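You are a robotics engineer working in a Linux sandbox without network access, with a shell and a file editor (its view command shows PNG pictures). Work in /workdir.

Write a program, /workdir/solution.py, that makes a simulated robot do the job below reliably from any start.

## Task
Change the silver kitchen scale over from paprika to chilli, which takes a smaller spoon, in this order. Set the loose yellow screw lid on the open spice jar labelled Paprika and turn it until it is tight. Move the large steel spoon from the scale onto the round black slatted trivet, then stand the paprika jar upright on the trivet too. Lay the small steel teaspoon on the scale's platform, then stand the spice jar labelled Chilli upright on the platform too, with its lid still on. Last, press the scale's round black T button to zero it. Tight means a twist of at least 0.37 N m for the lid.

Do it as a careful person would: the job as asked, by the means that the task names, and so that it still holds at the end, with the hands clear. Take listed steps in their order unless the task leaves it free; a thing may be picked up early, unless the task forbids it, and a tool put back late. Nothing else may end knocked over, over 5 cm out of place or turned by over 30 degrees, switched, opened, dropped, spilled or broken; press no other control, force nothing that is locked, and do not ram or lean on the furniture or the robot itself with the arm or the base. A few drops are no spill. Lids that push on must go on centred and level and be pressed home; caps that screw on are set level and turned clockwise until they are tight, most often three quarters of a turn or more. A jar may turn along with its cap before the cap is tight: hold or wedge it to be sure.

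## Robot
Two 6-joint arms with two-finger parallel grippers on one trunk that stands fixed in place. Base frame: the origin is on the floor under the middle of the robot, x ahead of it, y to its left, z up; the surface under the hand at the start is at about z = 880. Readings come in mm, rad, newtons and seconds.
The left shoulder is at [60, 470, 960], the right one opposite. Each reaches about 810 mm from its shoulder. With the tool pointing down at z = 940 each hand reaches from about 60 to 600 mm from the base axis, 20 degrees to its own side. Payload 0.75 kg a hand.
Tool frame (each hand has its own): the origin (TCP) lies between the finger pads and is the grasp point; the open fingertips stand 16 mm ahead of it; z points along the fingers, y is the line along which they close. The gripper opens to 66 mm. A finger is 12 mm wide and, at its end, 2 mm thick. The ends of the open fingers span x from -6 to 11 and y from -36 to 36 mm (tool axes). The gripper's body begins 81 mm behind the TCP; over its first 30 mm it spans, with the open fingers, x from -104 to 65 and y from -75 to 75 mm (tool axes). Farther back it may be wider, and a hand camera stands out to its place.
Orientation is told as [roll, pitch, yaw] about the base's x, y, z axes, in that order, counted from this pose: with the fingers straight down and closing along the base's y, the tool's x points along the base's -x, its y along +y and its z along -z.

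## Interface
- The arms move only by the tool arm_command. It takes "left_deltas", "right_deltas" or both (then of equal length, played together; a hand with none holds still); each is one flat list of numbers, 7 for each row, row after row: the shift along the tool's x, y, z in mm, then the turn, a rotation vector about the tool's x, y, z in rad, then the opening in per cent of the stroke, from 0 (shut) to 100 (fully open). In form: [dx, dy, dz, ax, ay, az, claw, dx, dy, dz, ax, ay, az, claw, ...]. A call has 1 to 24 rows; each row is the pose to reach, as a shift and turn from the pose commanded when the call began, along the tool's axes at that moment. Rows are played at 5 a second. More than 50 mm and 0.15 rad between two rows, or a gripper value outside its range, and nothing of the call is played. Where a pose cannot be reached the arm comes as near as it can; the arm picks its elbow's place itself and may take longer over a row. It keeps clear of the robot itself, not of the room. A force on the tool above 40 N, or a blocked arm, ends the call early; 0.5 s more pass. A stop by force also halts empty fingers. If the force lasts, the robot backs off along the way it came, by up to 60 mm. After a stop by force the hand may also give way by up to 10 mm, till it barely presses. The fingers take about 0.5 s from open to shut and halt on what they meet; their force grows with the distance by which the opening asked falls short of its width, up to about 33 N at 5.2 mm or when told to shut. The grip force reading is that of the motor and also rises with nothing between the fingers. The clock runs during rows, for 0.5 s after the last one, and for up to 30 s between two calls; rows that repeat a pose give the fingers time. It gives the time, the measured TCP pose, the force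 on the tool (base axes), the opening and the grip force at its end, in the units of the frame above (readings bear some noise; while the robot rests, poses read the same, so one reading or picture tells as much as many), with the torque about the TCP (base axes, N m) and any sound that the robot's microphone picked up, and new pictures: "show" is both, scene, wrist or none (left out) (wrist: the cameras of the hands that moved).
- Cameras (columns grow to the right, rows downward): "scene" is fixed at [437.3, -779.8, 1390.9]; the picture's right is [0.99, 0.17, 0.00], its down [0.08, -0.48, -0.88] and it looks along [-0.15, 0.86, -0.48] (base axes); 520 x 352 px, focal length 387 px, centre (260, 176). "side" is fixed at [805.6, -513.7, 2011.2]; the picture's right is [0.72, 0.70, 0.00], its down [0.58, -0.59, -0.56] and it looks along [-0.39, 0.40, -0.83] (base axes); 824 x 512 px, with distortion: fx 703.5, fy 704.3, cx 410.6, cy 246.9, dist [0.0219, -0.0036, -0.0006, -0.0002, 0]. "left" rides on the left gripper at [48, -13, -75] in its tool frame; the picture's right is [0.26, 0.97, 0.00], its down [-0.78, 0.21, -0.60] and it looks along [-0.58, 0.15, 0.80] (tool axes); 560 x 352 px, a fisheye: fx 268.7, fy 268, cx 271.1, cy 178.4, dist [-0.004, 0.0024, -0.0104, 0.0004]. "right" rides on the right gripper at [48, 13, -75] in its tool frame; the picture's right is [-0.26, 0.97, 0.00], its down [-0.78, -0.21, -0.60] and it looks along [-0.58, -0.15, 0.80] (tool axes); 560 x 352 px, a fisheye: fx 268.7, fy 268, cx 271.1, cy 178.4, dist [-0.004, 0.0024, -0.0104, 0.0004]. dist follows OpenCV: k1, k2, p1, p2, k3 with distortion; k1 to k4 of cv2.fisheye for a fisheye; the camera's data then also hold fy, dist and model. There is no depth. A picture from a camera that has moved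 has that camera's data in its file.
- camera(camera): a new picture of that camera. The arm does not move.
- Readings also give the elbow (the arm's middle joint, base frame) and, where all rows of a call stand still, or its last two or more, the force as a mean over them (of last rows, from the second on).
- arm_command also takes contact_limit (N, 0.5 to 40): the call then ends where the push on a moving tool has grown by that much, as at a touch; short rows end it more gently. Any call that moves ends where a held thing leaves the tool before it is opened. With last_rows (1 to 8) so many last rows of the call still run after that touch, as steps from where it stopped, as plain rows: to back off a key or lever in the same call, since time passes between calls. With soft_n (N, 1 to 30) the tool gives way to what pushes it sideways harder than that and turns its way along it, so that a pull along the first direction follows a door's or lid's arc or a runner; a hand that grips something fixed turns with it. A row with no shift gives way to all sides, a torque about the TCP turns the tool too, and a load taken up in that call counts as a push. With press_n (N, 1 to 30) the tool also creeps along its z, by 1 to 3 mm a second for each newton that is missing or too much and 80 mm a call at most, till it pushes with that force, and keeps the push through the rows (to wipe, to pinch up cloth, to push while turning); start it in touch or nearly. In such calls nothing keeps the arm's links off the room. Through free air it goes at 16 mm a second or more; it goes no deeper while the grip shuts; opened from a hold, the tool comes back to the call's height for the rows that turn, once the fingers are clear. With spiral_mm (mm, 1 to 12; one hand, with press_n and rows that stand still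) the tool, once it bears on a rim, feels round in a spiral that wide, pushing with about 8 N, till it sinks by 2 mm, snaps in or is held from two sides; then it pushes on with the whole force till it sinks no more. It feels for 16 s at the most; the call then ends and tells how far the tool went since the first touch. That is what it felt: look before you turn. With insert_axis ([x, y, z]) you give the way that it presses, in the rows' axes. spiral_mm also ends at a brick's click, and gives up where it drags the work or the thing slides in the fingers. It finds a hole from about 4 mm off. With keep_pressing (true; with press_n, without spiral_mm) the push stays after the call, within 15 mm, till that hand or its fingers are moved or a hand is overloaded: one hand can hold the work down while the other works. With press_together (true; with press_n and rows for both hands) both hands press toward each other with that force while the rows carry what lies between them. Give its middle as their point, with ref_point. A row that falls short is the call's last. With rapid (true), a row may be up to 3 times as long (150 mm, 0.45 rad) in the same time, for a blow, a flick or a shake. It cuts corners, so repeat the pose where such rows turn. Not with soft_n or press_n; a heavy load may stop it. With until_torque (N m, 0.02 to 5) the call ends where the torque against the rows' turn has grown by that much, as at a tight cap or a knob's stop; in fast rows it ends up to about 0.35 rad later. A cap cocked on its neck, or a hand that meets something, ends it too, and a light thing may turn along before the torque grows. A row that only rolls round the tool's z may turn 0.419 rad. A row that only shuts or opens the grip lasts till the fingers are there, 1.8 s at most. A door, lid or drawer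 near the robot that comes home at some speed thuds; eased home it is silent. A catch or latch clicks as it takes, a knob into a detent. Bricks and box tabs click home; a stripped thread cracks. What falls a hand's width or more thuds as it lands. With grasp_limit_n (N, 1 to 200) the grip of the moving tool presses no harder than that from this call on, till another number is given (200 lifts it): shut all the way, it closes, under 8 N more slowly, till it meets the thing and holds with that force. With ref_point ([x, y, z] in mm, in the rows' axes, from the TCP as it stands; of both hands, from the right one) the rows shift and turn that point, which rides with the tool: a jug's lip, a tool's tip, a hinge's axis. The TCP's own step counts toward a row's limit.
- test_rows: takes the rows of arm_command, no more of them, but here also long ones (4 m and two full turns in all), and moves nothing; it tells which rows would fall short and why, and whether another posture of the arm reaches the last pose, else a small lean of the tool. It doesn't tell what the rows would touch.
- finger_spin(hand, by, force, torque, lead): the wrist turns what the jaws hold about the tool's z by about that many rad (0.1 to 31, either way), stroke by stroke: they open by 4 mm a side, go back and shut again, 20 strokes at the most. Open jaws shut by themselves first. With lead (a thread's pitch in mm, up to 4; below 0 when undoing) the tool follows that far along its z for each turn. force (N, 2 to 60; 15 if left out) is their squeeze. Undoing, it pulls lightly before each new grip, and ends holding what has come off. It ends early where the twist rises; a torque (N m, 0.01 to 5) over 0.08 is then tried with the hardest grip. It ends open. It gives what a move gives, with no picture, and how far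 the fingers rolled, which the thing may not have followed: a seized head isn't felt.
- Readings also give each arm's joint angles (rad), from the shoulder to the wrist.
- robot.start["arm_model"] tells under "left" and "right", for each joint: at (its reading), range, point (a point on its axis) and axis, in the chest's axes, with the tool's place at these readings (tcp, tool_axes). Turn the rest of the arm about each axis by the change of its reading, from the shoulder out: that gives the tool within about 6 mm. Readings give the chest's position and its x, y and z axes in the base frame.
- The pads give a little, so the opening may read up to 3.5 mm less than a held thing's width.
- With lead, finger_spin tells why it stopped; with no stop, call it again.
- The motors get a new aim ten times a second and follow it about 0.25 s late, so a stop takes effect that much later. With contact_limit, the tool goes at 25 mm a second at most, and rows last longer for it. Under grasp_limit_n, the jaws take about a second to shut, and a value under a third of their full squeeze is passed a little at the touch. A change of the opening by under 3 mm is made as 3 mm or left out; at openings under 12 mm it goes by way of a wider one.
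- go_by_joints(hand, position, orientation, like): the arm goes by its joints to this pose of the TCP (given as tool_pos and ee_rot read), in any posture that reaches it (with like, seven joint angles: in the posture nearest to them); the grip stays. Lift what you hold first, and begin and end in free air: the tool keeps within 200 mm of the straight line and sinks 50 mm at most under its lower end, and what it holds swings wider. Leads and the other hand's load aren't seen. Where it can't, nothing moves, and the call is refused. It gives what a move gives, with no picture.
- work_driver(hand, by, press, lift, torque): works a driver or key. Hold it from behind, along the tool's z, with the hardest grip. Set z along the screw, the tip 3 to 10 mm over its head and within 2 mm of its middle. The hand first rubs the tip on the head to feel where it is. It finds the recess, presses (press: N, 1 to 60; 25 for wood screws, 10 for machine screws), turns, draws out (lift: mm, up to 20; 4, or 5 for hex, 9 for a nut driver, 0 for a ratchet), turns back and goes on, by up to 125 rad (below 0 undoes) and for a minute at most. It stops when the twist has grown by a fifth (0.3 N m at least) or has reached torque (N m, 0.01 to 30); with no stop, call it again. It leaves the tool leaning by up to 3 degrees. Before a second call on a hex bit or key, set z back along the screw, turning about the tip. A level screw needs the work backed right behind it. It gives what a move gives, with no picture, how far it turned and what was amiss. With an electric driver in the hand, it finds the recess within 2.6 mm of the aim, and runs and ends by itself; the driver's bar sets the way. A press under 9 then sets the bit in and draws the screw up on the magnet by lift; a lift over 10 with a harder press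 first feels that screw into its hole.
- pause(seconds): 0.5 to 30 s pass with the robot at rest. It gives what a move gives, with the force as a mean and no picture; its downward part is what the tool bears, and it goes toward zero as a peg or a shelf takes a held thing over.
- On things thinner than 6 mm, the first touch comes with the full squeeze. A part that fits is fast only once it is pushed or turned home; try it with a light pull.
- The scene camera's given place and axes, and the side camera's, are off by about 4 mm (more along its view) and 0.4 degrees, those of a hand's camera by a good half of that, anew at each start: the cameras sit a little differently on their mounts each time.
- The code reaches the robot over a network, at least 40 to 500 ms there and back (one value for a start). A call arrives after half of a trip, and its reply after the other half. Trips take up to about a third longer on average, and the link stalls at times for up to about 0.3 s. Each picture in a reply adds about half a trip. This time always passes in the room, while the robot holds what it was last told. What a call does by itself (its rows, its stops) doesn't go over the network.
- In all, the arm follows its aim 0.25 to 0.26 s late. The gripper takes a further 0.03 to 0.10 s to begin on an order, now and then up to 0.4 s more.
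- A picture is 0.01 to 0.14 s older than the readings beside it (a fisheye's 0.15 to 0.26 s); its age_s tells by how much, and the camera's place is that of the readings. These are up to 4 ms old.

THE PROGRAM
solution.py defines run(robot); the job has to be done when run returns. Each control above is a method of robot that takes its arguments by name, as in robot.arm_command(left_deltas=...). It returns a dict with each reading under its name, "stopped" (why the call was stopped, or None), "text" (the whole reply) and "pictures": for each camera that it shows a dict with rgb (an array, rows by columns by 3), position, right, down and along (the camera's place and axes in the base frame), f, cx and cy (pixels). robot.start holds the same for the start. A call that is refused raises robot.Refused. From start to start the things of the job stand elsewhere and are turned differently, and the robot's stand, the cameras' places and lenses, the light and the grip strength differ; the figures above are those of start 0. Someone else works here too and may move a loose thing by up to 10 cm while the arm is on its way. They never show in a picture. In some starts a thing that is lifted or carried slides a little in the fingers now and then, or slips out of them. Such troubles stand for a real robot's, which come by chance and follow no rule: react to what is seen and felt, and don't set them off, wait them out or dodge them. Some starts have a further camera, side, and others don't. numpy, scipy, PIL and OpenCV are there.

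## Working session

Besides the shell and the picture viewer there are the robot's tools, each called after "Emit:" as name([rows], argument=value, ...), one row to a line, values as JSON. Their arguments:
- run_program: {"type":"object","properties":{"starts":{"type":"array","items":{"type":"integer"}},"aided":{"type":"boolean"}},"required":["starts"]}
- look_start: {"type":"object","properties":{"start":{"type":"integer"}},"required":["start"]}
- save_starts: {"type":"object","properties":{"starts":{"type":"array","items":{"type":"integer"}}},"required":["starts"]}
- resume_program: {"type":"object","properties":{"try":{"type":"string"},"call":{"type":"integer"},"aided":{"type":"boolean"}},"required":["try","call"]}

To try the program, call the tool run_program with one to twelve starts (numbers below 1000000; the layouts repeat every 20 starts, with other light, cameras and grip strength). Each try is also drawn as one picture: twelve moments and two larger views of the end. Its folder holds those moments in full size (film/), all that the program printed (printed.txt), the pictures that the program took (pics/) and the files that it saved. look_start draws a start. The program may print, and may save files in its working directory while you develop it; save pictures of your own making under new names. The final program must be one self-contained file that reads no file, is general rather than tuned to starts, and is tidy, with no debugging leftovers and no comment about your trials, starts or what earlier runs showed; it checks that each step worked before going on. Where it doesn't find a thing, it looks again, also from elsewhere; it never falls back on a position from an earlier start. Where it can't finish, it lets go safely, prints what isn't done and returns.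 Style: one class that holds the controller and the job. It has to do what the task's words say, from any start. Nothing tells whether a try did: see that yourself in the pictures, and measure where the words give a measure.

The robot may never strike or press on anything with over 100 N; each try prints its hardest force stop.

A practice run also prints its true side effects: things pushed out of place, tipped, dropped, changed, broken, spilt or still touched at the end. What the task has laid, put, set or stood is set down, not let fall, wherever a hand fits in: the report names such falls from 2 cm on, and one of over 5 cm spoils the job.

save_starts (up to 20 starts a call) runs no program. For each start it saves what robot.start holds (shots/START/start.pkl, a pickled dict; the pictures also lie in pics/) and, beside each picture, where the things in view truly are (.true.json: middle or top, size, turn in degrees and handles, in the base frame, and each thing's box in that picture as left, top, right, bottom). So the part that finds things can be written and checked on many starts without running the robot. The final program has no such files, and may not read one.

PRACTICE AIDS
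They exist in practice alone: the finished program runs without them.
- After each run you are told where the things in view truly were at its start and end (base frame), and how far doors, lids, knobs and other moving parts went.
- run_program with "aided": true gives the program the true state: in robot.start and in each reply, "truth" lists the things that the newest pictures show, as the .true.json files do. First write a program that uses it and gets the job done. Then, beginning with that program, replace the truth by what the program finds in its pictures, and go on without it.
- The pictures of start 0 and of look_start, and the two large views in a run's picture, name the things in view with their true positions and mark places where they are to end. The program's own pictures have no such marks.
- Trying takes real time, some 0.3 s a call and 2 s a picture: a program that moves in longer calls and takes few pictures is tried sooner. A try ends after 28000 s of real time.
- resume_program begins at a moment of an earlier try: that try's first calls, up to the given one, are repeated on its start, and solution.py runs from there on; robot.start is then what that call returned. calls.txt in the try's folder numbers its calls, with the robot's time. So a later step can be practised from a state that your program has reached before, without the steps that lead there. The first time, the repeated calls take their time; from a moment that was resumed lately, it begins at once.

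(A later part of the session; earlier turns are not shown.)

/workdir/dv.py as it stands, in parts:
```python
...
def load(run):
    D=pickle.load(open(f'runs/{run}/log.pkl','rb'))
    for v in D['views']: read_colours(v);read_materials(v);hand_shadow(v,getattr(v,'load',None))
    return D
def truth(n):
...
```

Emit:
run_program(starts=[213,214,215,216,217,218,219])

```text
start 213: the program ran to its end; ended at 438 s after 263 calls; force stops 0; side effects: none; picture: runs/018_start213/film.png
truly, at the start (base frame, mm): spice jar middle [431.0, 137.0, 948.0], turned 170.0 degrees; spoon middle [451.0, 254.0, 907.0], turned 12.0 degrees; trivet middle [340.0, -188.0, 889.0], turned 13.0 degrees; teaspoon middle [270.0, 200.0, 887.0], turned -90.0 degrees; kitchen scale pan top [438.0, 200.0, 898.0], turned -90.0 degrees; spice jar middle [291.0, -29.0, 930.0], turned 134.0 degrees; kitchen scale tare button middle [334.0, 145.0, 899.0], slid to -0.0 (shut 0.0, open 2.0); lid middle [291.0, -29.0, 974.0], turned 134.0 degrees; lid middle [280.0, 70.0, 889.0], turned -90.0 degrees; kitchen scale middle [420.0, 200.0, 889.0], turned -90.0 degrees; steel stone dish middle [555.0, 440.0, 895.0], turned -90.0 degrees; pitted cherry middle [664.0, 7.0, 916.0], turned 8.0 degrees; pitted cherry middle [670.0, -16.0, 916.0], turned 37.0 degrees; pitted cherry middle [665.0, 34.0, 916.0], turned 70.0 degrees; pitted cherry middle [687.0, 30.0, 916.0], turned -64.0 degrees; pitted cherry middle [682.0, 56.0, 916.0], turned -13.0 degrees
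truly, at the end (base frame, mm): spice jar middle [314.0, -184.0, 948.0], turned 165.0 degrees; spoon middle [359.0, -180.0, 907.0], turned 103.0 degrees; trivet middle [340.0, -188.0, 889.0], turned 13.0 degrees; teaspoon middle [451.0, 210.0, 905.0], turned -46.0 degrees; kitchen scale pan top [438.0, 200.0, 898.0], turned -90.0 degrees; spice jar middle [424.0, 180.0, 948.0], turned 149.0 degrees; kitchen scale tare button middle [334.0, 145.0, 899.0], slid to -0.0 (shut 0.0, open 2.0); lid middle [314.0, -184.0, 993.0], turned -5.0 degrees; lid middle [424.0, 180.0, 992.0], turned 149.0 degrees; kitchen scale middle [420.0, 200.0, 889.0], turned -90.0 degrees; cherry stone middle [544.0, 436.0, 887.0], turned -43.0 degrees; cherry stone middle [543.0, 448.0, 887.0], turned -90.0 degrees; cherry stone middle [554.0, 418.0, 887.0], turned -168.0 degrees; steel stone dish middle [555.0, 440.0, 895.0], turned -90.0 degrees; cherry stone middle [554.0, 431.0, 887.0], turned 145.0 degrees; cherry stone middle [556.0, 456.0, 887.0], turned 51.0 degrees
truly, parts that move: kitchen scale tare button slides from 0 (shut) to 2 (open) mm: -0 at the start, -0 to 2 on the way, -0 at the end
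the job is done

start 214: the program ran to its end; ended at 492 s after 284 calls; force stops 0; side effects: none; picture: runs/018_start214/film.png
truly, at the start (base frame, mm): spice jar middle [435.0, 191.0, 948.0], turned 156.0 degrees; spoon middle [430.0, 300.0, 907.0], turned 0.0 degrees; trivet middle [350.0, -210.0, 889.0], turned 172.0 degrees; teaspoon middle [249.0, 254.0, 887.0], turned 109.0 degrees; kitchen scale pan top [438.0, 250.0, 898.0], turned -90.0 degrees; spice jar middle [373.0, -33.0, 930.0], turned 178.0 degrees; kitchen scale tare button middle [334.0, 195.0, 899.0], slid to -0.0 (shut 0.0, open 2.0); kitchen scale middle [420.0, 250.0, 889.0], turned -90.0 degrees; lid middle [280.0, 120.0, 889.0], turned -90.0 degrees; beef short rib middle [456.0, -667.0, 907.0], turned 10.0 degrees; lid middle [373.0, -33.0, 974.0], turned 178.0 degrees; beef short rib middle [470.0, -750.0, 907.0], turned 12.0 degrees; white enamel dish middle [470.0, -750.0, 902.0], turned -78.0 degrees; steel stone dish middle [555.0, 490.0, 895.0], turned -90.0 degrees; parsley bunch middle [700.0, -641.0, 1077.0], turned -90.0 degrees; lime middle [664.0, -421.0, 925.0], turned -90.0 degrees
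truly, at the end (base frame, mm): spice jar middle [374.0, -201.0, 948.0], turned 106.0 degrees; spoon middle [330.0, -207.0, 907.0], turned -99.0 degrees; trivet middle [350.0, -210.0, 889.0], turned 172.0 degrees; teaspoon middle [425.0, 241.0, 905.0], turned 135.0 degrees; kitchen scale pan top [438.0, 250.0, 898.0], turned -90.0 degrees; spice jar middle [454.0, 270.0, 948.0], turned -156.0 degrees; kitchen scale tare button middle [334.0, 195.0, 899.0], slid to -0.0 (shut 0.0, open 2.0); lid middle [374.0, -201.0, 993.0], turned 13.0 degrees; lid middle [454.0, 270.0, 992.0], turned -156.0 degrees; kitchen scale middle [420.0, 250.0, 889.0], turned -90.0 degrees; cherry stone middle [543.0, 498.0, 887.0], turned -90.0 degrees; steel stone dish middle [555.0, 490.0, 895.0], turned -90.0 degrees; cherry stone middle [566.0, 498.0, 887.0], turned -121.0 degrees; beef short rib middle [456.0, -667.0, 907.0], turned 10.0 degrees; lime middle [650.0, -344.0, 924.0], turned -87.0 degrees; lime middle [664.0, -421.0, 925.0], turned -90.0 degrees
truly, parts that move: kitchen scale tare button slides from 0 (shut) to 2 (open) mm: -0 at the start, -0 to 2 on the way, -0 at the end
the job is done

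start 215: the program ran to its end; ended at 401 s after 228 calls; force stops 0; side effects: none; picture: runs/018_start215/film.png
truly, at the start (base frame, mm): spice jar middle [374.0, 159.0, 948.0], turned 121.0 degrees; spoon middle [427.0, 233.0, 907.0], turned 8.0 degrees; trivet middle [293.0, -157.0, 889.0], turned -172.0 degrees; teaspoon middle [225.0, 171.0, 887.0], turned 86.0 degrees; kitchen scale pan top [438.0, 200.0, 898.0], turned -90.0 degrees; spice jar middle [424.0, 8.0, 930.0], turned -13.0 degrees; kitchen scale tare button middle [334.0, 145.0, 899.0], slid to -0.0 (shut 0.0, open 2.0); kitchen scale middle [420.0, 200.0, 889.0], turned -90.0 degrees; lid middle [280.0, 70.0, 889.0], turned -90.0 degrees; lid middle [424.0, 8.0, 974.0], turned -13.0 degrees; cherry stone middle [544.0, 425.0, 887.0], turned 4.0 degrees; cherry stone middle [544.0, 436.0, 887.0], turned -43.0 degrees; cherry stone middle [554.0, 431.0, 887.0], turned 145.0 degrees; cherry stone middle [543.0, 448.0, 887.0], turned -90.0 degrees; steel stone dish middle [555.0, 440.0, 895.0], turned -90.0 degrees; cherry stone middle [555.0, 444.0, 887.0], turned 98.0 degrees
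truly, at the end (base frame, mm): spice jar middle [313.0, -144.0, 948.0], turned 91.0 degrees; spoon middle [274.0, -170.0, 907.0], turned -82.0 degrees; trivet middle [293.0, -157.0, 889.0], turned -172.0 degrees; teaspoon middle [425.0, 191.0, 905.0], turned 135.0 degrees; kitchen scale pan top [438.0, 200.0, 898.0], turned -90.0 degrees; spice jar middle [459.0, 216.0, 948.0], turned 6.0 degrees; kitchen scale tare button middle [334.0, 145.0, 899.0], slid to -0.0 (shut 0.0, open 2.0); lid middle [313.0, -144.0, 993.0], turned 8.0 degrees; lid middle [459.0, 216.0, 992.0], turned 6.0 degrees; kitchen scale middle [420.0, 200.0, 889.0], turned -90.0 degrees; cherry stone middle [544.0, 425.0, 887.0], turned 4.0 degrees; cherry stone middle [544.0, 436.0, 887.0], turned -43.0 degrees; cherry stone middle [543.0, 448.0, 887.0], turned -90.0 degrees; cherry stone middle [554.0, 418.0, 887.0], turned -168.0 degrees; steel stone dish middle [555.0, 440.0, 895.0], turned -90.0 degrees; cherry stone middle [554.0, 431.0, 887.0], turned 145.0 degrees
truly, parts that move: kitchen scale tare button slides from 0 (shut) to 2 (open) mm: -0 at the start, -0 to 2 on the way, -0 at the end
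the job is done

start 216: the program ran to its end; ended at 486 s after 275 calls; force stops 0; side effects: none; picture: runs/018_start216/film.png
truly, at the start (base frame, mm): spice jar middle [444.0, 124.0, 948.0], turned 144.0 degrees; spoon middle [430.0, 200.0, 907.0], turned 0.0 degrees; trivet middle [355.0, -281.0, 889.0], turned 2.0 degrees; teaspoon middle [229.0, 181.0, 887.0], turned 85.0 degrees; kitchen scale pan top [438.0, 150.0, 898.0], turned -90.0 degrees; spice jar middle [239.0, -110.0, 930.0], turned 53.0 degrees; kitchen scale tare button middle [334.0, 95.0, 899.0], slid to -0.0 (shut 0.0, open 2.0); lid middle [239.0, -110.0, 974.0], turned 53.0 degrees; lid middle [280.0, 20.0, 889.0], turned -90.0 degrees; stove knob middle [522.0, 843.0, 933.0], turned to 0.0 degrees (shut 0.0, open 165.0); kitchen scale middle [420.0, 150.0, 889.0], turned -90.0 degrees; green table stove middle [670.0, 725.0, 931.0], turned -90.0 degrees; cartridge bay lid middle [694.0, 842.0, 969.0], turned to -0.0 degrees (shut 0.0, open 115.0); pitted cherry middle [664.0, -43.0, 916.0], turned 8.0 degrees; pitted cherry middle [670.0, -66.0, 916.0], turned 37.0 degrees; pitted cherry middle [687.0, -20.0, 916.0], turned -64.0 degrees
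truly, at the end (base frame, mm): spice jar middle [377.0, -270.0, 948.0], turned 85.0 degrees; spoon middle [334.0, -281.0, 907.0], turned 93.0 degrees; trivet middle [355.0, -281.0, 889.0], turned 2.0 degrees; teaspoon middle [449.0, 163.0, 905.0], turned 135.0 degrees; kitchen scale pan top [438.0, 150.0, 898.0], turned -90.0 degrees; spice jar middle [423.0, 134.0, 948.0], turned 83.0 degrees; kitchen scale tare button middle [334.0, 95.0, 899.0], slid to -0.0 (shut 0.0, open 2.0); lid middle [377.0, -270.0, 993.0], turned -51.0 degrees; lid middle [423.0, 134.0, 992.0], turned 83.0 degrees; kitchen scale middle [420.0, 150.0, 889.0], turned -90.0 degrees; cherry stone middle [544.0, 374.0, 887.0], turned 4.0 degrees; cherry stone middle [544.0, 386.0, 887.0], turned -43.0 degrees; cherry stone middle [543.0, 398.0, 887.0], turned -90.0 degrees; steel stone dish middle [555.0, 390.0, 895.0], turned -90.0 degrees; cherry stone middle [554.0, 368.0, 887.0], turned -168.0 degrees; cherry stone middle [554.0, 381.0, 887.0], turned 145.0 degrees
truly, parts that move: kitchen scale tare button slides from 0 (shut) to 2 (open) mm: -0 at the start, -0 to 2 on the way, -0 at the end; stove knob turns from 0 (shut) to 165 (open) degrees: 0 at the start, 0 to 0 on the way, 0 at the end; cartridge bay lid turns from 0 (shut) to 115 (open) degrees: -0 at the start, -0 to -0 on the way, -0 at the end
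the job is done

start 217: the program ran to its end; ended at 489 s after 273 calls; force stops 0; side effects: none; picture: runs/018_start217/film.png
truly, at the start (base frame, mm): spice jar middle [377.0, 133.0, 948.0], turned -8.0 degrees; spoon middle [430.0, 250.0, 907.0], turned 0.0 degrees; trivet middle [293.0, -240.0, 889.0], turned 76.0 degrees; teaspoon middle [270.0, 200.0, 887.0], turned -90.0 degrees; kitchen scale pan top [438.0, 200.0, 898.0], turned -90.0 degrees; spice jar middle [336.0, -52.0, 930.0], turned 77.0 degrees; kitchen scale tare button middle [334.0, 145.0, 899.0], slid to -0.0 (shut 0.0, open 2.0); lid middle [336.0, -52.0, 974.0], turned 77.0 degrees; kitchen scale middle [420.0, 200.0, 889.0], turned -90.0 degrees; lid middle [280.0, 70.0, 889.0], turned -90.0 degrees; steel stone dish middle [555.0, 440.0, 895.0], turned -90.0 degrees; pitted cherry middle [664.0, 7.0, 916.0], turned 8.0 degrees; pitted cherry middle [670.0, -16.0, 916.0], turned 37.0 degrees; pitted cherry middle [665.0, 34.0, 916.0], turned 70.0 degrees; pitted cherry middle [682.0, 56.0, 916.0], turned -13.0 degrees
truly, at the end (base frame, mm): spice jar middle [298.0, -266.0, 948.0], turned -63.0 degrees; spoon middle [298.0, -220.0, 907.0], turned -15.0 degrees; trivet middle [293.0, -240.0, 889.0], turned 76.0 degrees; teaspoon middle [451.0, 211.0, 905.0], turned -45.0 degrees; kitchen scale pan top [438.0, 200.0, 898.0], turned -90.0 degrees; spice jar middle [426.0, 178.0, 948.0], turned 92.0 degrees; kitchen scale tare button middle [334.0, 145.0, 899.0], slid to -0.0 (shut 0.0, open 2.0); lid middle [298.0, -266.0, 993.0], turned 12.0 degrees; lid middle [426.0, 178.0, 992.0], turned 92.0 degrees; kitchen scale middle [420.0, 200.0, 889.0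], turned -90.0 degrees; cherry stone middle [544.0, 436.0, 887.0], turned -43.0 degrees; cherry stone middle [543.0, 448.0, 887.0], turned -90.0 degrees; cherry stone middle [554.0, 431.0, 887.0], turned 145.0 degrees; steel stone dish middle [555.0, 440.0, 895.0], turned -90.0 degrees; cherry stone middle [566.0, 448.0, 887.0], turned -121.0 degrees; lime middle [650.0, -395.0, 924.0], turned -87.0 degrees
truly, parts that move: kitchen scale tare button slides from 0 (shut) to 2 (open) mm: -0 at the start, -0 to 2 on the way, -0 at the end
the job is done

start 218: the program ran to its end; ended at 476 s after 270 calls; force stops 0; side effects: none; picture: runs/018_start218/film.png
truly, at the start (base frame, mm): spice jar middle [385.0, 209.0, 948.0], turned -153.0 degrees; spoon middle [430.0, 300.0, 907.0], turned 0.0 degrees; trivet middle [331.0, -267.0, 889.0], turned 8.0 degrees; teaspoon middle [237.0, 364.0, 887.0], turned 104.0 degrees; kitchen scale pan top [438.0, 250.0, 898.0], turned -90.0 degrees; spice jar middle [355.0, 50.0, 930.0], turned -64.0 degrees; kitchen scale tare button middle [334.0, 195.0, 899.0], slid to -0.0 (shut 0.0, open 2.0); lid middle [355.0, 50.0, 974.0], turned -64.0 degrees; lid middle [280.0, 120.0, 889.0], turned -90.0 degrees; kitchen scale middle [420.0, 250.0, 889.0], turned -90.0 degrees; beef short rib middle [456.0, -667.0, 907.0], turned 10.0 degrees; beef short rib middle [470.0, -750.0, 907.0], turned 12.0 degrees; white enamel dish middle [470.0, -750.0, 902.0], turned -78.0 degrees; lime middle [664.0, -421.0, 925.0], turned -90.0 degrees; parsley bunch middle [700.0, -641.0, 1077.0], turned -90.0 degrees; lime middle [650.0, -344.0, 924.0], turned -87.0 degrees
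truly, at the end (base frame, mm): spice jar middle [310.0, -279.0, 948.0], turned 164.0 degrees; spoon middle [351.0, -266.0, 907.0], turned -81.0 degrees; trivet middle [331.0, -267.0, 889.0], turned 8.0 degrees; teaspoon middle [447.0, 263.0, 905.0], turned 135.0 degrees; kitchen scale pan top [438.0, 250.0, 898.0], turned -90.0 degrees; spice jar middle [420.0, 235.0, 948.0], turned -34.0 degrees; kitchen scale tare button middle [334.0, 195.0, 899.0], slid to -0.0 (shut 0.0, open 2.0); lid middle [310.0, -279.0, 993.0], turned -84.0 degrees; lid middle [420.0, 235.0, 992.0], turned -34.0 degrees; kitchen scale middle [420.0, 250.0, 889.0], turned -90.0 degrees; cherry stone middle [543.0, 498.0, 887.0], turned -90.0 degrees; cherry stone middle [554.0, 481.0, 887.0], turned 145.0 degrees; steel stone dish middle [555.0, 490.0, 895.0], turned -90.0 degrees; cherry stone middle [566.0, 498.0, 887.0], turned -121.0 degrees; beef short rib middle [456.0, -667.0, 907.0], turned 10.0 degrees; lime middle [650.0, -344.0, 924.0], turned -87.0 degrees
truly, parts that move: kitchen scale tare button slides from 0 (shut) to 2 (open) mm: -0 at the start, -0 to 2 on the way, -0 at the end
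the job is done

start 219: the program ran to its end; ended at 562 s after 327 calls; force stops 0; side effects: none; picture: runs/018_start219/film.png
truly, at the start (base frame, mm): spice jar middle [433.0, 149.0, 948.0], turned 143.0 degrees; spoon middle [447.0, 262.0, 907.0], turned -2.0 degrees; trivet middle [317.0, -179.0, 889.0], turned 52.0 degrees; teaspoon middle [231.0, 204.0, 887.0], turned 76.0 degrees; kitchen scale pan top [438.0, 200.0, 898.0], turned -90.0 degrees; spice jar middle [396.0, 59.0, 930.0], turned -52.0 degrees; kitchen scale tare button middle [334.0, 145.0, 899.0], slid to -0.0 (shut 0.0, open 2.0); lid middle [396.0, 59.0, 974.0], turned -52.0 degrees; kitchen scale middle [420.0, 200.0, 889.0], turned -90.0 degrees; lid middle [280.0, 70.0, 889.0], turned -90.0 degrees; steel stone dish middle [555.0, 440.0, 895.0], turned -90.0 degrees; pitted cherry middle [664.0, 7.0, 916.0], turned 8.0 degrees; pitted cherry middle [670.0, -16.0, 916.0], turned 37.0 degrees; pitted cherry middle [665.0, 34.0, 916.0], turned 70.0 degrees; pitted cherry middle [682.0, 56.0, 916.0], turned -13.0 degrees; pitted cherry middle [687.0, 30.0, 916.0], turned -64.0 degrees
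truly, at the end (base frame, mm): spice jar middle [342.0, -164.0, 948.0], turned 132.0 degrees; spoon middle [311.0, -200.0, 907.0], turned -38.0 degrees; trivet middle [317.0, -179.0, 889.0], turned 52.0 degrees; teaspoon middle [446.0, 214.0, 905.0], turned 135.0 degrees; kitchen scale pan top [438.0, 200.0, 898.0], turned -90.0 degrees; spice jar middle [423.0, 185.0, 948.0], turned -53.0 degrees; kitchen scale tare button middle [334.0, 145.0, 899.0], slid to -0.0 (shut 0.0, open 2.0); lid middle [342.0, -164.0, 993.0], turned 80.0 degrees; lid middle [423.0, 185.0, 992.0], turned -53.0 degrees; kitchen scale middle [420.0, 200.0, 889.0], turned -90.0 degrees; cherry stone middle [544.0, 436.0, 887.0], turned -43.0 degrees; cherry stone middle [543.0, 448.0, 887.0], turned -90.0 degrees; steel stone dish middle [555.0, 440.0, 895.0], turned -90.0 degrees; cherry stone middle [554.0, 431.0, 887.0], turned 145.0 degrees; cherry stone middle [555.0, 444.0, 887.0], turned 98.0 degrees; cherry stone middle [556.0, 456.0, 887.0], turned 51.0 degrees
truly, parts that move: kitchen scale tare button slides from 0 (shut) to 2 (open) mm: -0 at the start, -0 to 2 on the way, -0 at the end
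setback: the large spoon is not where it was
setback: the right arm stopped short: stopped in row 7 (right hand): the held thing left the tool; the commanded pose is now the measured one
the job is done
```

```bash
cd /workdir; python3 rep.py 018; grep -n -B14 -A14 SETBACK runs/018_start219/notes.txt | grep -v step | cut -c1-190 | head -90
```

```text
== 018_start213
   seat tries 1 strokes [('265.0', '0.61'), ('280.0', '0.75')] rim ['0.96', '0.93'] weak []
   handle 0.83 1.00 1.00 | touch 2.5 1.3 0.5 -0.9 3.4 -0.7 2.6 -0.5 -0.9 2.9 -1.4 -2.0 | gaps 38.2 42.1 7.9 7.9 42.5 5.8 41.0 | maxz 15 0 0 18 18 0 18 | minmatch 31
== 018_start214
   seat tries 1 strokes [('265.0', '0.58'), ('280.0', '0.74')] rim ['1.0', '0.96'] weak [('large sp', '[7, 8, 9]', ']'), ('large sp', '[15, 16, 17]', '1.05')]
   handle 0.71 0.80 1.00 | touch 1.6 0.6 12.7 -0.3 1.3 0.0 3.8 -2.7 -0.0 2.9 0.3 -1.9 | gaps 38.0 42.2 7.9 7.6 42.2 5.9 42.2 | maxz 15 0 78 0 36 1 31 | minmatch 38
== 018_start215
   seat tries 1 strokes [('265.0', '0.72')] rim ['1.0', '0.91'] weak []
   handle 0.81 1.00 | touch 2.8 0.0 -0.4 -1.3 3.3 -0.3 -1.2 0.9 0.9 -2.5 | gaps 38.5 41.0 8.6 42.5 5.8 42.5 | maxz 18 0 42 18 19 31 | minmatch 47
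== 018_start216
   seat tries 1 strokes [('270.0', '0.07'), ('295.0', '0.73')] rim ['0.96', '0.89'] weak []
   handle 0.67 0.99 1.00 | touch -1.0 0.4 -0.2 -1.1 3.1 -0.2 2.5 -1.4 -1.5 3.8 -0.6 -2.5 | gaps 38.6 41.8 7.8 7.8 42.3 6.1 41.8 | maxz 18 0 0 18 18 18 18 | minmatch 45
== 018_start217
   seat tries 1 strokes [('265.0', '0.44'), ('290.0', '0.65')] rim ['0.72', '0.96'] weak []
   handle 0.85 0.63 1.00 | touch -0.0 -0.5 0.8 -1.3 1.1 3.5 3.0 -0.6 -1.0 2.3 -1.1 -2.7 | gaps 38.5 42.0 8.4 7.7 41.8 5.9 41.4 | maxz 17 0 0 0 35 0 18 | minmatch 19
== 018_start218
   seat tries 2 strokes [('260.0', '0.56'), ('275.0', '0.8')] rim ['0.85', '0.89'] weak [('large sp', '[7, 8, 9]', '1.25')]
   handle 0.79 0.95 1.00 | touch 2.5 9.8 2.4 -1.2 2.6 -1.3 1.0 -1.3 1.5 -3.9 -2.0 3.5 -1.1 -3.5 | gaps 38.4 41.2 8.3 7.8 42.3 6.0 42.3 | maxz 18 0 78 0 18 18 18 | minmatch 42
== 018_start219
   SETBACK the large spoon is not where it was
     !! call 202 t 369.2 ['stopped in row 7 (right hand): the held thing left the tool; the commanded pose is now the measured one']
   SETBACK the right arm stopped short: stopped in row 7 (right hand): the held thing left the tool; the commanded pose is now the measured one
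   seat tries 1 strokes [('260.0', '0.6'), ('275.0', '0.83')] rim ['1.0', '0.85'] weak [('large sp', '[7, 8, 9]', ']'), ('large sp', '[36]', ']'), ('large sp', '[44]', ']'), ('trivet', '[55]', '0.54')]
   handle 0.00 0.95 1.00 1.00 1.00 | touch -1.7 0.0 -1.6 -1.3 2.6 0.3 3.3 -0.2 2.3 -1.3 -1.3 2.3 -0.2 -2.9 | gaps 38.2 41.7 7.8 8.2 0.0 8.2 42.1 5.9 41.7 | maxz 103 0 85 0 0 1 18 18 0 | minmatch 14
69-  look 31 left tighten_lid/attempt call 102 t 188.7 n 97 [ 0.7 -0.   0.7]
70-    see paprika jar [31] ['2.56 [244.7  71.1 880. ] 0', '2.56 [244.7  71.1 880. ] 0']
71-    settle 1.0 2 [-0.5  0.1  0.2]
72-stroke 260.0 [0.09, 0.09, 0.1, 0.06, 0.11, 0.09, 0.09, 0.11, 0.09, 0.1, 0.11, 0.07, 0.1, 0.13, 0.14, 0.05, 0.47, 0.6] [ 1.9  0.7 -0.2] 37.8
73-    settle 1.0 3 [ 0.1 -0.2 -0.7]
74-stroke 275.0 [0.83] [ 0.6  0.4 -0.7] 37.4
75-DONE tighten the lid 261.2
76-  look 32 right view_of/look_around call 144 t 263.6 n 40 [ 0.1 -0.1  0. ]
77-    see trivet [32] ['1.00 [ 315.7 -182.   898. ] 52']
78-LEG large spoon left [426.5 257.3 915.2  -1.8   0. ] -> [301.6 -35.1 897.2 345.    0. ] 0.7s
79-  look 33 left pick/bring call 147 t 269.5 n 122 [-1.2 -0.6 -0.5]
80-    see large spoon [33] ['2.38 [448.1 261.5 898. ] -6', '2.38 [448.2 261.4 898. ] -6', '1.99 [444.7 262.3 898. ] -5']
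81-  look 34 left pick/bring call 150 t 275.8 n 159 [-1.8 -0.4 -0.4]
82-    handle 0.00 [447.4 256.3 898. ] -11.0
83:SETBACK the large spoon is not where it was
84-  look 35 right view_of/look_around call 153 t 281.8 n 90 [-0.1  0.   0.6]
85-    see trivet [35] ['1.00 [ 315.5 -181.2  898. ] 52']
86-  look 36 left view_of/look_around call 156 t 287.2 n 100 [-0.9 -0.2 -0.7]
87-    see large spoon [36] []
88-  look 37 left view_of/look_around call 158 t 294.2 n 87 [-0.6 -0.5 -0.3]
89-    see large spoon [36, 37] ['2.31 [414.6 188.9 898. ] -16', '1.79 [419.7 188.2 898. ] -16', '1.13 [399.4 194.4 898. ] 174']
90-LEG large spoon left [396.3 194.  915.2 -15.8   0. ] -> [301.6 -35.1 897.2 345.    0. ] 0.7s
91-  look 38 left pick/bring call 161 t 302.7 n 109 [-0.5 -0.2 -0.1]
92-    see large spoon [38] ['2.26 [411.6 191.3 898. ] -16', '2.26 [411.3 191.2 898. ] -16', '2.26 [411.5 191.4 898. ] -16']
93-  look 39 left pick/bring call 164 t 308.7 n 126 [-1.1 -0.9  0.2]
94-    handle 0.95 [411.6 191.3 898. ] -14.0
95-    settle 3.0 1 [ 0.1 -1.1  0.5]
96-    settle 1.5 1 [ 0.7  0.8 -0.8]
--
111-LEG large spoon right [299.1 -38.9 897.2 -16.8   0. ] -> [ 292.1 -188.3  915.2  -38.     0. ] 0.0s
112-  look 42 right pick/bring call 189 t 350.0 n 36 [0.3 0.3 0.3]
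113-    see large spoon [42] ['2.37 [314.4 -43.5 880. ] -17', '2.36 [314.2 -43.3 880. ] -17', '1.99 [323.2 -43.8 880. ] -15']
114-  look 43 right pick/bring call 192 t 356.4 n 61 [0.2 0.4 1. ]
115-    handle 1.00 [315.  -41.4 880. ] -15.0
116-    settle 3.0 1 [0.6 0.8 1.4]
117-    settle 1.5 1 [-0.1 -0.1 -0.5]
121-  touch 0.3 [0.3 0.4] [8.3, 12.7, 14.7] gap 36.3
122-    settle 1.0 3 [-0.   0.6  0.2]
123-  carry 12 gap 8.2 z 936.0 936.0 mid [ 294.4 -118.7  936.4  -27.7   -0. ] 0.0s
124-  !! call 202 t 369.2 ['stopped in row 7 (right hand): the held thing left the tool; the commanded pose is now the measured one']
125:SETBACK the right arm stopped short: stopped in row 7 (right hand): the held thing left the tool; the commanded pose is now the measured one
126-  carry 16 gap 0.0 z 937.0 937.0 mid [280.  -54.7 918.5  21.9  -0.1] 0.0s
129-  touch 3.3 [-1.   1.4] [0.5, 3.4, 6.6] gap 0.0
130-  look 44 right set_down/set_aside call 210 t 384.2 n 47 [ 0.4  0.2 -0.1]
131-    see large spoon [44] []
132-  look 45 right view_of/look_around call 212 t 388.9 n 65 [ 0.2 -0.1  0.1]
133-    see large spoon [45] ['1.58 [328.1 -62.3 880. ] -13', '1.57 [328.1 -62.2 880. ] -12']
134-  look 46 right view_of/look_around call 214 t 394.3 n 65 [-0.2 -0.1  0.2]
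135-    see trivet [46] ['1.00 [ 315.7 -181.6  898. ] 52']
136-LEG large spoon right [309.6 -58.  897.2 -12.9   0. ] -> [ 292.4 -188.7  915.2  -38.     0. ] 0.0s
137-  look 47 right pick/bring call 216 t 398.4 n 47 [ 0.1 -0.1  0.2]
138-    see large spoon [47] ['2.33 [321.  -61.3 880. ] -14', '2.33 [320.6 -61.2 880. ] -14', '2.22 [326.5 -63.  880. ] -15']
139-  look 48 right pick/bring call 219 t 404.8 n 49 [ 0.1 -0.   0.7]
```

View /workdir/runs/018_start219/film.png

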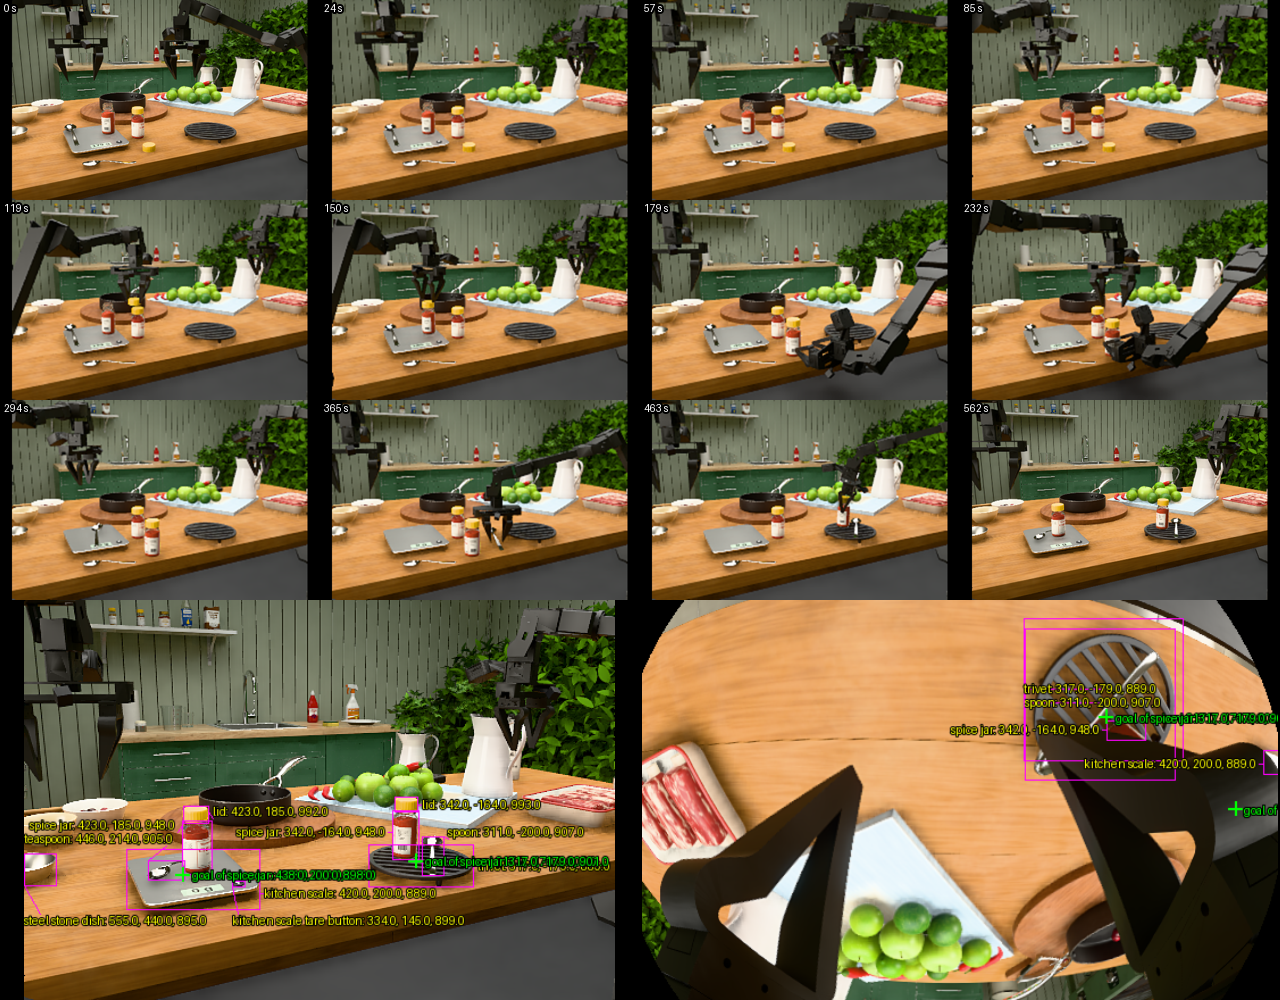

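```bash
cd /workdir; rm -rf old/src_018; cp -r src old/src_018; for d in runs/0{0[5-9],1[0-8]}_*; do [ -f $d/notes.txt ] && echo "$d $(grep -c '^DONE' $d/notes.txt) | $(grep SETBACK $d/notes.txt | cut -c9-70 | tr '\n' ';' | cut -c1-220)"; done
```

```text
runs/006_start113 0 | 
runs/007_start121 1 | the paprika jar is not where it was;the paprika jar is not where it was;the paprika jar is not where it was;the paprika jar is not where it was;the paprika jar is not where it was;
runs/009_start121 8 | the large spoon has moved;the large spoon is not where it was;the teaspoon has moved;
runs/010_start122 3 | the large spoon has moved;the large spoon has moved;the large spoon has moved;the large spoon has moved;the large spoon has moved;
runs/010_start123 1 | the lid does not go onto the neck;the lid does not go onto the neck;the lid does not go onto the neck;the lid does not go onto the neck;the lid does not go onto the neck;
runs/010_start130 8 | the paprika jar is not where it was;the left arm stopped short: stopped in row 5 (left hand): the ;
runs/010_start131 8 | the lid does not go onto the neck;the teaspoon is not where it was;the teaspoon has moved;
runs/011_start123 0 | 
runs/011_start131 0 | 
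runs/011_start144 0 | 
runs/011_start145 0 | 
runs/012_start160 3 | the large spoon has moved;the large spoon has moved;the right arm stopped short: stopped in row 2 (right hand): th;the right arm stopped short: stopped in row 2 (right hand): th;the right arm stopped short: stopped in ro
runs/012_start162 3 | the large spoon is not in the hand;the large spoon has moved;the large spoon has moved;no hand has room to move the large spoon;no hand has room to move the large spoon;no hand has room to move the large spoon;no hand ha
runs/012_start165 8 | the paprika jar is not where it was;the paprika jar is not where it was;there is no way to carry the paprika jar;there is no way to carry the paprika jar;
runs/012_start166 8 | 
runs/012_start167 8 | the teaspoon is not where it was;
runs/012_start168 8 | the large spoon is not where it was;the large spoon is not in the hand;
runs/012_start169 8 | 
runs/014_start168 0 | 
runs/015_start160 8 | the large spoon is not where it was;the large spoon is not properly in the hand;the large spoon is not properly in the hand;
runs/015_start162 8 | 
runs/015_start164 8 | 
runs/015_start181 8 | 
runs/015_start183 8 | 
runs/015_start190 8 | 
runs/015_start191 8 | the teaspoon is not where it was;
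runs/015_start192 8 | 
runs/018_start213 8 | 
runs/018_start214 8 | 
runs/018_start215 8 | 
runs/018_start216 8 | 
runs/018_start217 8 | 
runs/018_start218 8 | 
runs/018_start219 8 | the large spoon is not where it was;the right arm stopped short: stopped in row 7 (right hand): th;
```

```bash
cd /workdir; ls shots | tr '\n' ' '; cat t31.py; cat t20.py | head -50; ls shots/0 shots/0/pics
```

```text
0 1 10 11 12 13 14 15 16 17 18 19 2 3 4 5 6 7 8 9 from dv import *
import sys
class R: pass
def mk(D,things=None):
    r=R();r.start=D['start'];s=Dev(r);s.arms=D['arms']
    for a in s.arms.values(): a.held=None
    for i,v in enumerate(D['views']): v.index=i
    if things:
        s.things=copy.deepcopy(things)
        if len(s.things)==8:
            c=make_thing('back','counter');c.place=in_axes(s.things[0].place,s.things[0].yaw,335,0,25);c.yaw=s.things[0].yaw;s.things.insert(1,c)
        for t in s.things: setattr(s,{'large spoon':'spoon','back':'clutter','back of the counter':'clutter'}.get(t.name,t.name.split()[0]),t)
    return s
if __name__=='__main__':
  for run,sets in (('009_start121',[range(10),[12,13],[12],[13]]),('010_start122',[range(10),[12,13],[12],[13]]),('010_start123',[range(10),[12,13],[21,22],[30,31],[39,40],[48,49],[12],[13]]),('010_start130',[range(10),[12,13],[17],[18],[17,18],[21,22]]),('010_start131',[range(10),[12,13],[21,22],[12],[13]])):
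    D=load(run);print(run)
    for ids in sets:
        s=mk(D,D['views'][10].things);V=[D['views'][i] for i in ids];t=time.process_time()
        f=s.sightings(s.paprika,V,s.paprika.place if len(V)<10 else None)
        print('  ',list(ids)[-2:],['%.2f %s'%(a,b-s.paprika.place) for a,b,c in sorted(f,key=lambda x:-x[0])],'%.1fs'%(time.process_time()-t))
from dv import *
import lib
class R: pass
for run in sorted(glob.glob('runs/005_*')+glob.glob('runs/012_*[0256789]')):
    D=load(run[5:]);n=int(run.split('start')[1]);T=truth(n)
    r=R();r.start=D['start'];s=Dev(r);s.arms=D['arms']
    for a in s.arms.values(): a.held=None
    V=D['views'][:10]
    for i,v in enumerate(V): v.index=i
    t=time.process_time()
    s.counter.place,s.counter.yaw=find_counter_edge(V)
    NOTES.clear()
    s.clutter.place,s.clutter.yaw=in_axes(s.counter.place,s.counter.yaw,335,0,25),s.counter.yaw
    for th in s.things[2:]: s.locate(th,V)
    out=[]
    for th,k in zip(s.things[2:],('kitchen scale','trivet','lid','chilli','paprika','spoon','teaspoon')):
        out.append('%s %s'%(k[:4],'NONE' if th.place is None else (th.place-T[k][0])[:2].round().astype(int)))
    print(n,s.counter.place[0],round(np.degrees(s.counter.yaw)),*out,'%.1fs'%(time.process_time()-t))
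    print('    ',' | '.join(' '.join(x[:4] for x in eval(l[l.index("] [")+2:])) for l in NOTES))
shots/0:
pics
start.pkl

shots/0/pics:
000_left.json
000_left.png
000_left.true.json
000_right.json
000_right.png
000_right.true.json
000_scene.json
000_scene.png
000_scene.true.json
000_side.json
000_side.png
000_side.true.json
```

```bash
cd /workdir; cat dv.py | head -30; cat > t47.py <<'EOF'
from dv import *
edge={}
for d in glob.glob('runs/01[58]_*')+glob.glob('runs/012_*'):
    try: D=pickle.load(open(d+'/log.pkl','rb'))
    except: continue
    edge[int(d.split('start')[1])%20]=D['things'][0].place[0]
for n in range(20):
    T=truth(n)
    print(n,edge.get(n),*['%s %s %d'%(k[:4],T[k][0][:2].round().astype(int),T[k][1]) for k in ('kitchen scale','trivet','lid','chilli','paprika','spoon','teaspoon') if k in T])
EOF
python3 t47.py
```

```text
from lib import *
import glob,json
def load(run):
    D=pickle.load(open(f'runs/{run}/log.pkl','rb'))
    for v in D['views']: read_colours(v);read_materials(v);hand_shadow(v,getattr(v,'load',None))
    return D
def truth(n):
    T={}
    for f in glob.glob(f'shots/{n%20}/pics/*.true.json'):
        for t in json.load(open(f))['things']:
            c=t.get('centre',t.get('top'));k=t['name']
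            if k=='spice jar': k='paprika' if c[2]>940 else 'chilli'
            if k=='lid' and c[2]>900: continue
            T[k]=(np.array(c),t.get('yaw',0)*DEG)
    return T
def patch(v,c,ex,ey,w,h,s=3,grid=10):
    a=(np.arange(int(w*s))/s-w/2);b=(h/2-np.arange(int(h*s))/s)
    G=np.array(c)+a[None,:,None]*ex+b[:,None,None]*ey
    im=sample(v.rgb,project(v,G),smooth=cv2.INTER_CUBIC)[:,:,::-1].copy()
    if grid:
        for i in np.arange(-(w//2//grid)*grid,w/2,grid):
            for j in np.arange(-(h//2//grid)*grid,h/2,grid):
                cv2.circle(im,(int((i+w/2)*s),int((h/2-j)*s)),1,(255,0,0) if i%50 and j%50 else (255,255,0),-1)
    return im
def tile(ims,cols,name='tmp/a.png'):
    H=max(i.shape[0] for i in ims);W=max(i.shape[1] for i in ims);rows=(len(ims)+cols-1)//cols
    M=np.zeros((rows*H,cols*W,3),np.uint8)
    for k,im in enumerate(ims):
        if im.ndim==2: im=im[...,None]
        M[k//cols*H:k//cols*H+im.shape[0],k%cols*W:k%cols*W+im.shape[1]]=im
0 206.0 kitc [420 150] -1 triv [ 307 -252] 0 lid [280  20] -1 chil [ 390 -106] 0 papr [363 129] 0 spoo [412 219] 0 teas [252 233] 1
1 196.0 kitc [420 200] -1 triv [ 324 -179] 1 lid [280  70] -1 chil [376  27] -3 papr [365 162] 0 spoo [430 250] 0 teas [232 216] 1
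2 200.0 kitc [420 200] -1 triv [ 335 -283] -1 lid [280  70] -1 chil [ 304 -130] -1 papr [390 174] -2 spoo [489 210] 1 teas [233 329] -1
3 202.0 kitc [420 200] -1 triv [ 303 -264] 1 lid [280  70] -1 chil [258 -35] -1 papr [430 143] -1 spoo [408 248] 0 teas [241 238] 2
4 200.0 kitc [420 200] -1 triv [ 348 -258] -1 lid [280  70] -1 chil [389  72] -2 papr [409 171] 1 spoo [430 250] 0 teas [244 213] -1
5 198.0 kitc [420 200] -1 triv [ 283 -200] 0 lid [280  70] -1 chil [295 -13] 1 papr [362 177] 0 spoo [487 194] 1 teas [253 174] -1
6 200.0 kitc [420 250] -1 triv [ 280 -186] -1 lid [280 120] -1 chil [428  14] 0 papr [417 188] -1 spoo [422 282] -2 teas [267 312] 1
7 204.0 kitc [420 250] -1 triv [ 326 -109] 0 lid [280 120] -1 chil [407  67] 0 papr [379 209] 2 spoo [408 277] 0 teas [230 260] -1
8 202.0 kitc [420 250] -1 triv [ 291 -241] 1 lid [280 120] -1 chil [302 -30] 1 papr [365 201] 1 spoo [421 290] -2 teas [254 346] 1
9 198.0 kitc [420 200] -1 triv [ 269 -179] 1 lid [280  70] -1 chil [225 -19] -2 papr [402 164] 0 spoo [430 250] 0 teas [260 240] -1
10 250.0 kitc [470 200] -1 triv [ 386 -241] -1 lid [330  70] -1 chil [350 -59] 1 papr [473 197] 1 spoo [471 266] 3 teas [291 238] -1
11 244.0 kitc [470 150] -1 triv [ 375 -212] -1 lid [330  20] -1 chil [436 -46] 1 papr [414 113] 0 spoo [520 151] 1 teas [303 199] -1
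12 208.0 kitc [420 200] -1 triv [ 400 -220] -1 lid [280  70] -1 chil [271 -54] 0 papr [422 176] 0 spoo [430 250] 0 teas [240 188] -1
13 200.0 kitc [420 200] -1 triv [ 340 -188] 0 lid [280  70] -1 chil [291 -29] 2 papr [431 137] 2 spoo [451 254] 0 teas [270 200] -1
14 204.0 kitc [420 250] -1 triv [ 350 -210] 3 lid [280 120] -1 chil [373 -33] 3 papr [435 191] 2 spoo [430 300] 0 teas [249 254] 1
15 198.0 kitc [420 200] -1 triv [ 293 -157] -3 lid [280  70] -1 chil [424   8] 0 papr [374 159] 2 spoo [427 233] 0 teas [225 171] 1
16 200.0 kitc [420 150] -1 triv [ 355 -281] 0 lid [280  20] -1 chil [ 239 -110] 0 papr [444 124] 2 spoo [430 200] 0 teas [229 181] 1
17 198.0 kitc [420 200] -1 triv [ 293 -240] 1 lid [280  70] -1 chil [336 -52] 1 papr [377 133] 0 spoo [430 250] 0 teas [270 200] -1
18 196.0 kitc [420 250] -1 triv [ 331 -267] 0 lid [280 120] -1 chil [355  50] -1 papr [385 209] -2 spoo [430 300] 0 teas [237 364] 1
19 200.0 kitc [420 200] -1 triv [ 317 -179] 0 lid [280  70] -1 chil [396  59] 0 papr [433 149] 2 spoo [447 262] 0 teas [231 204] 1
```

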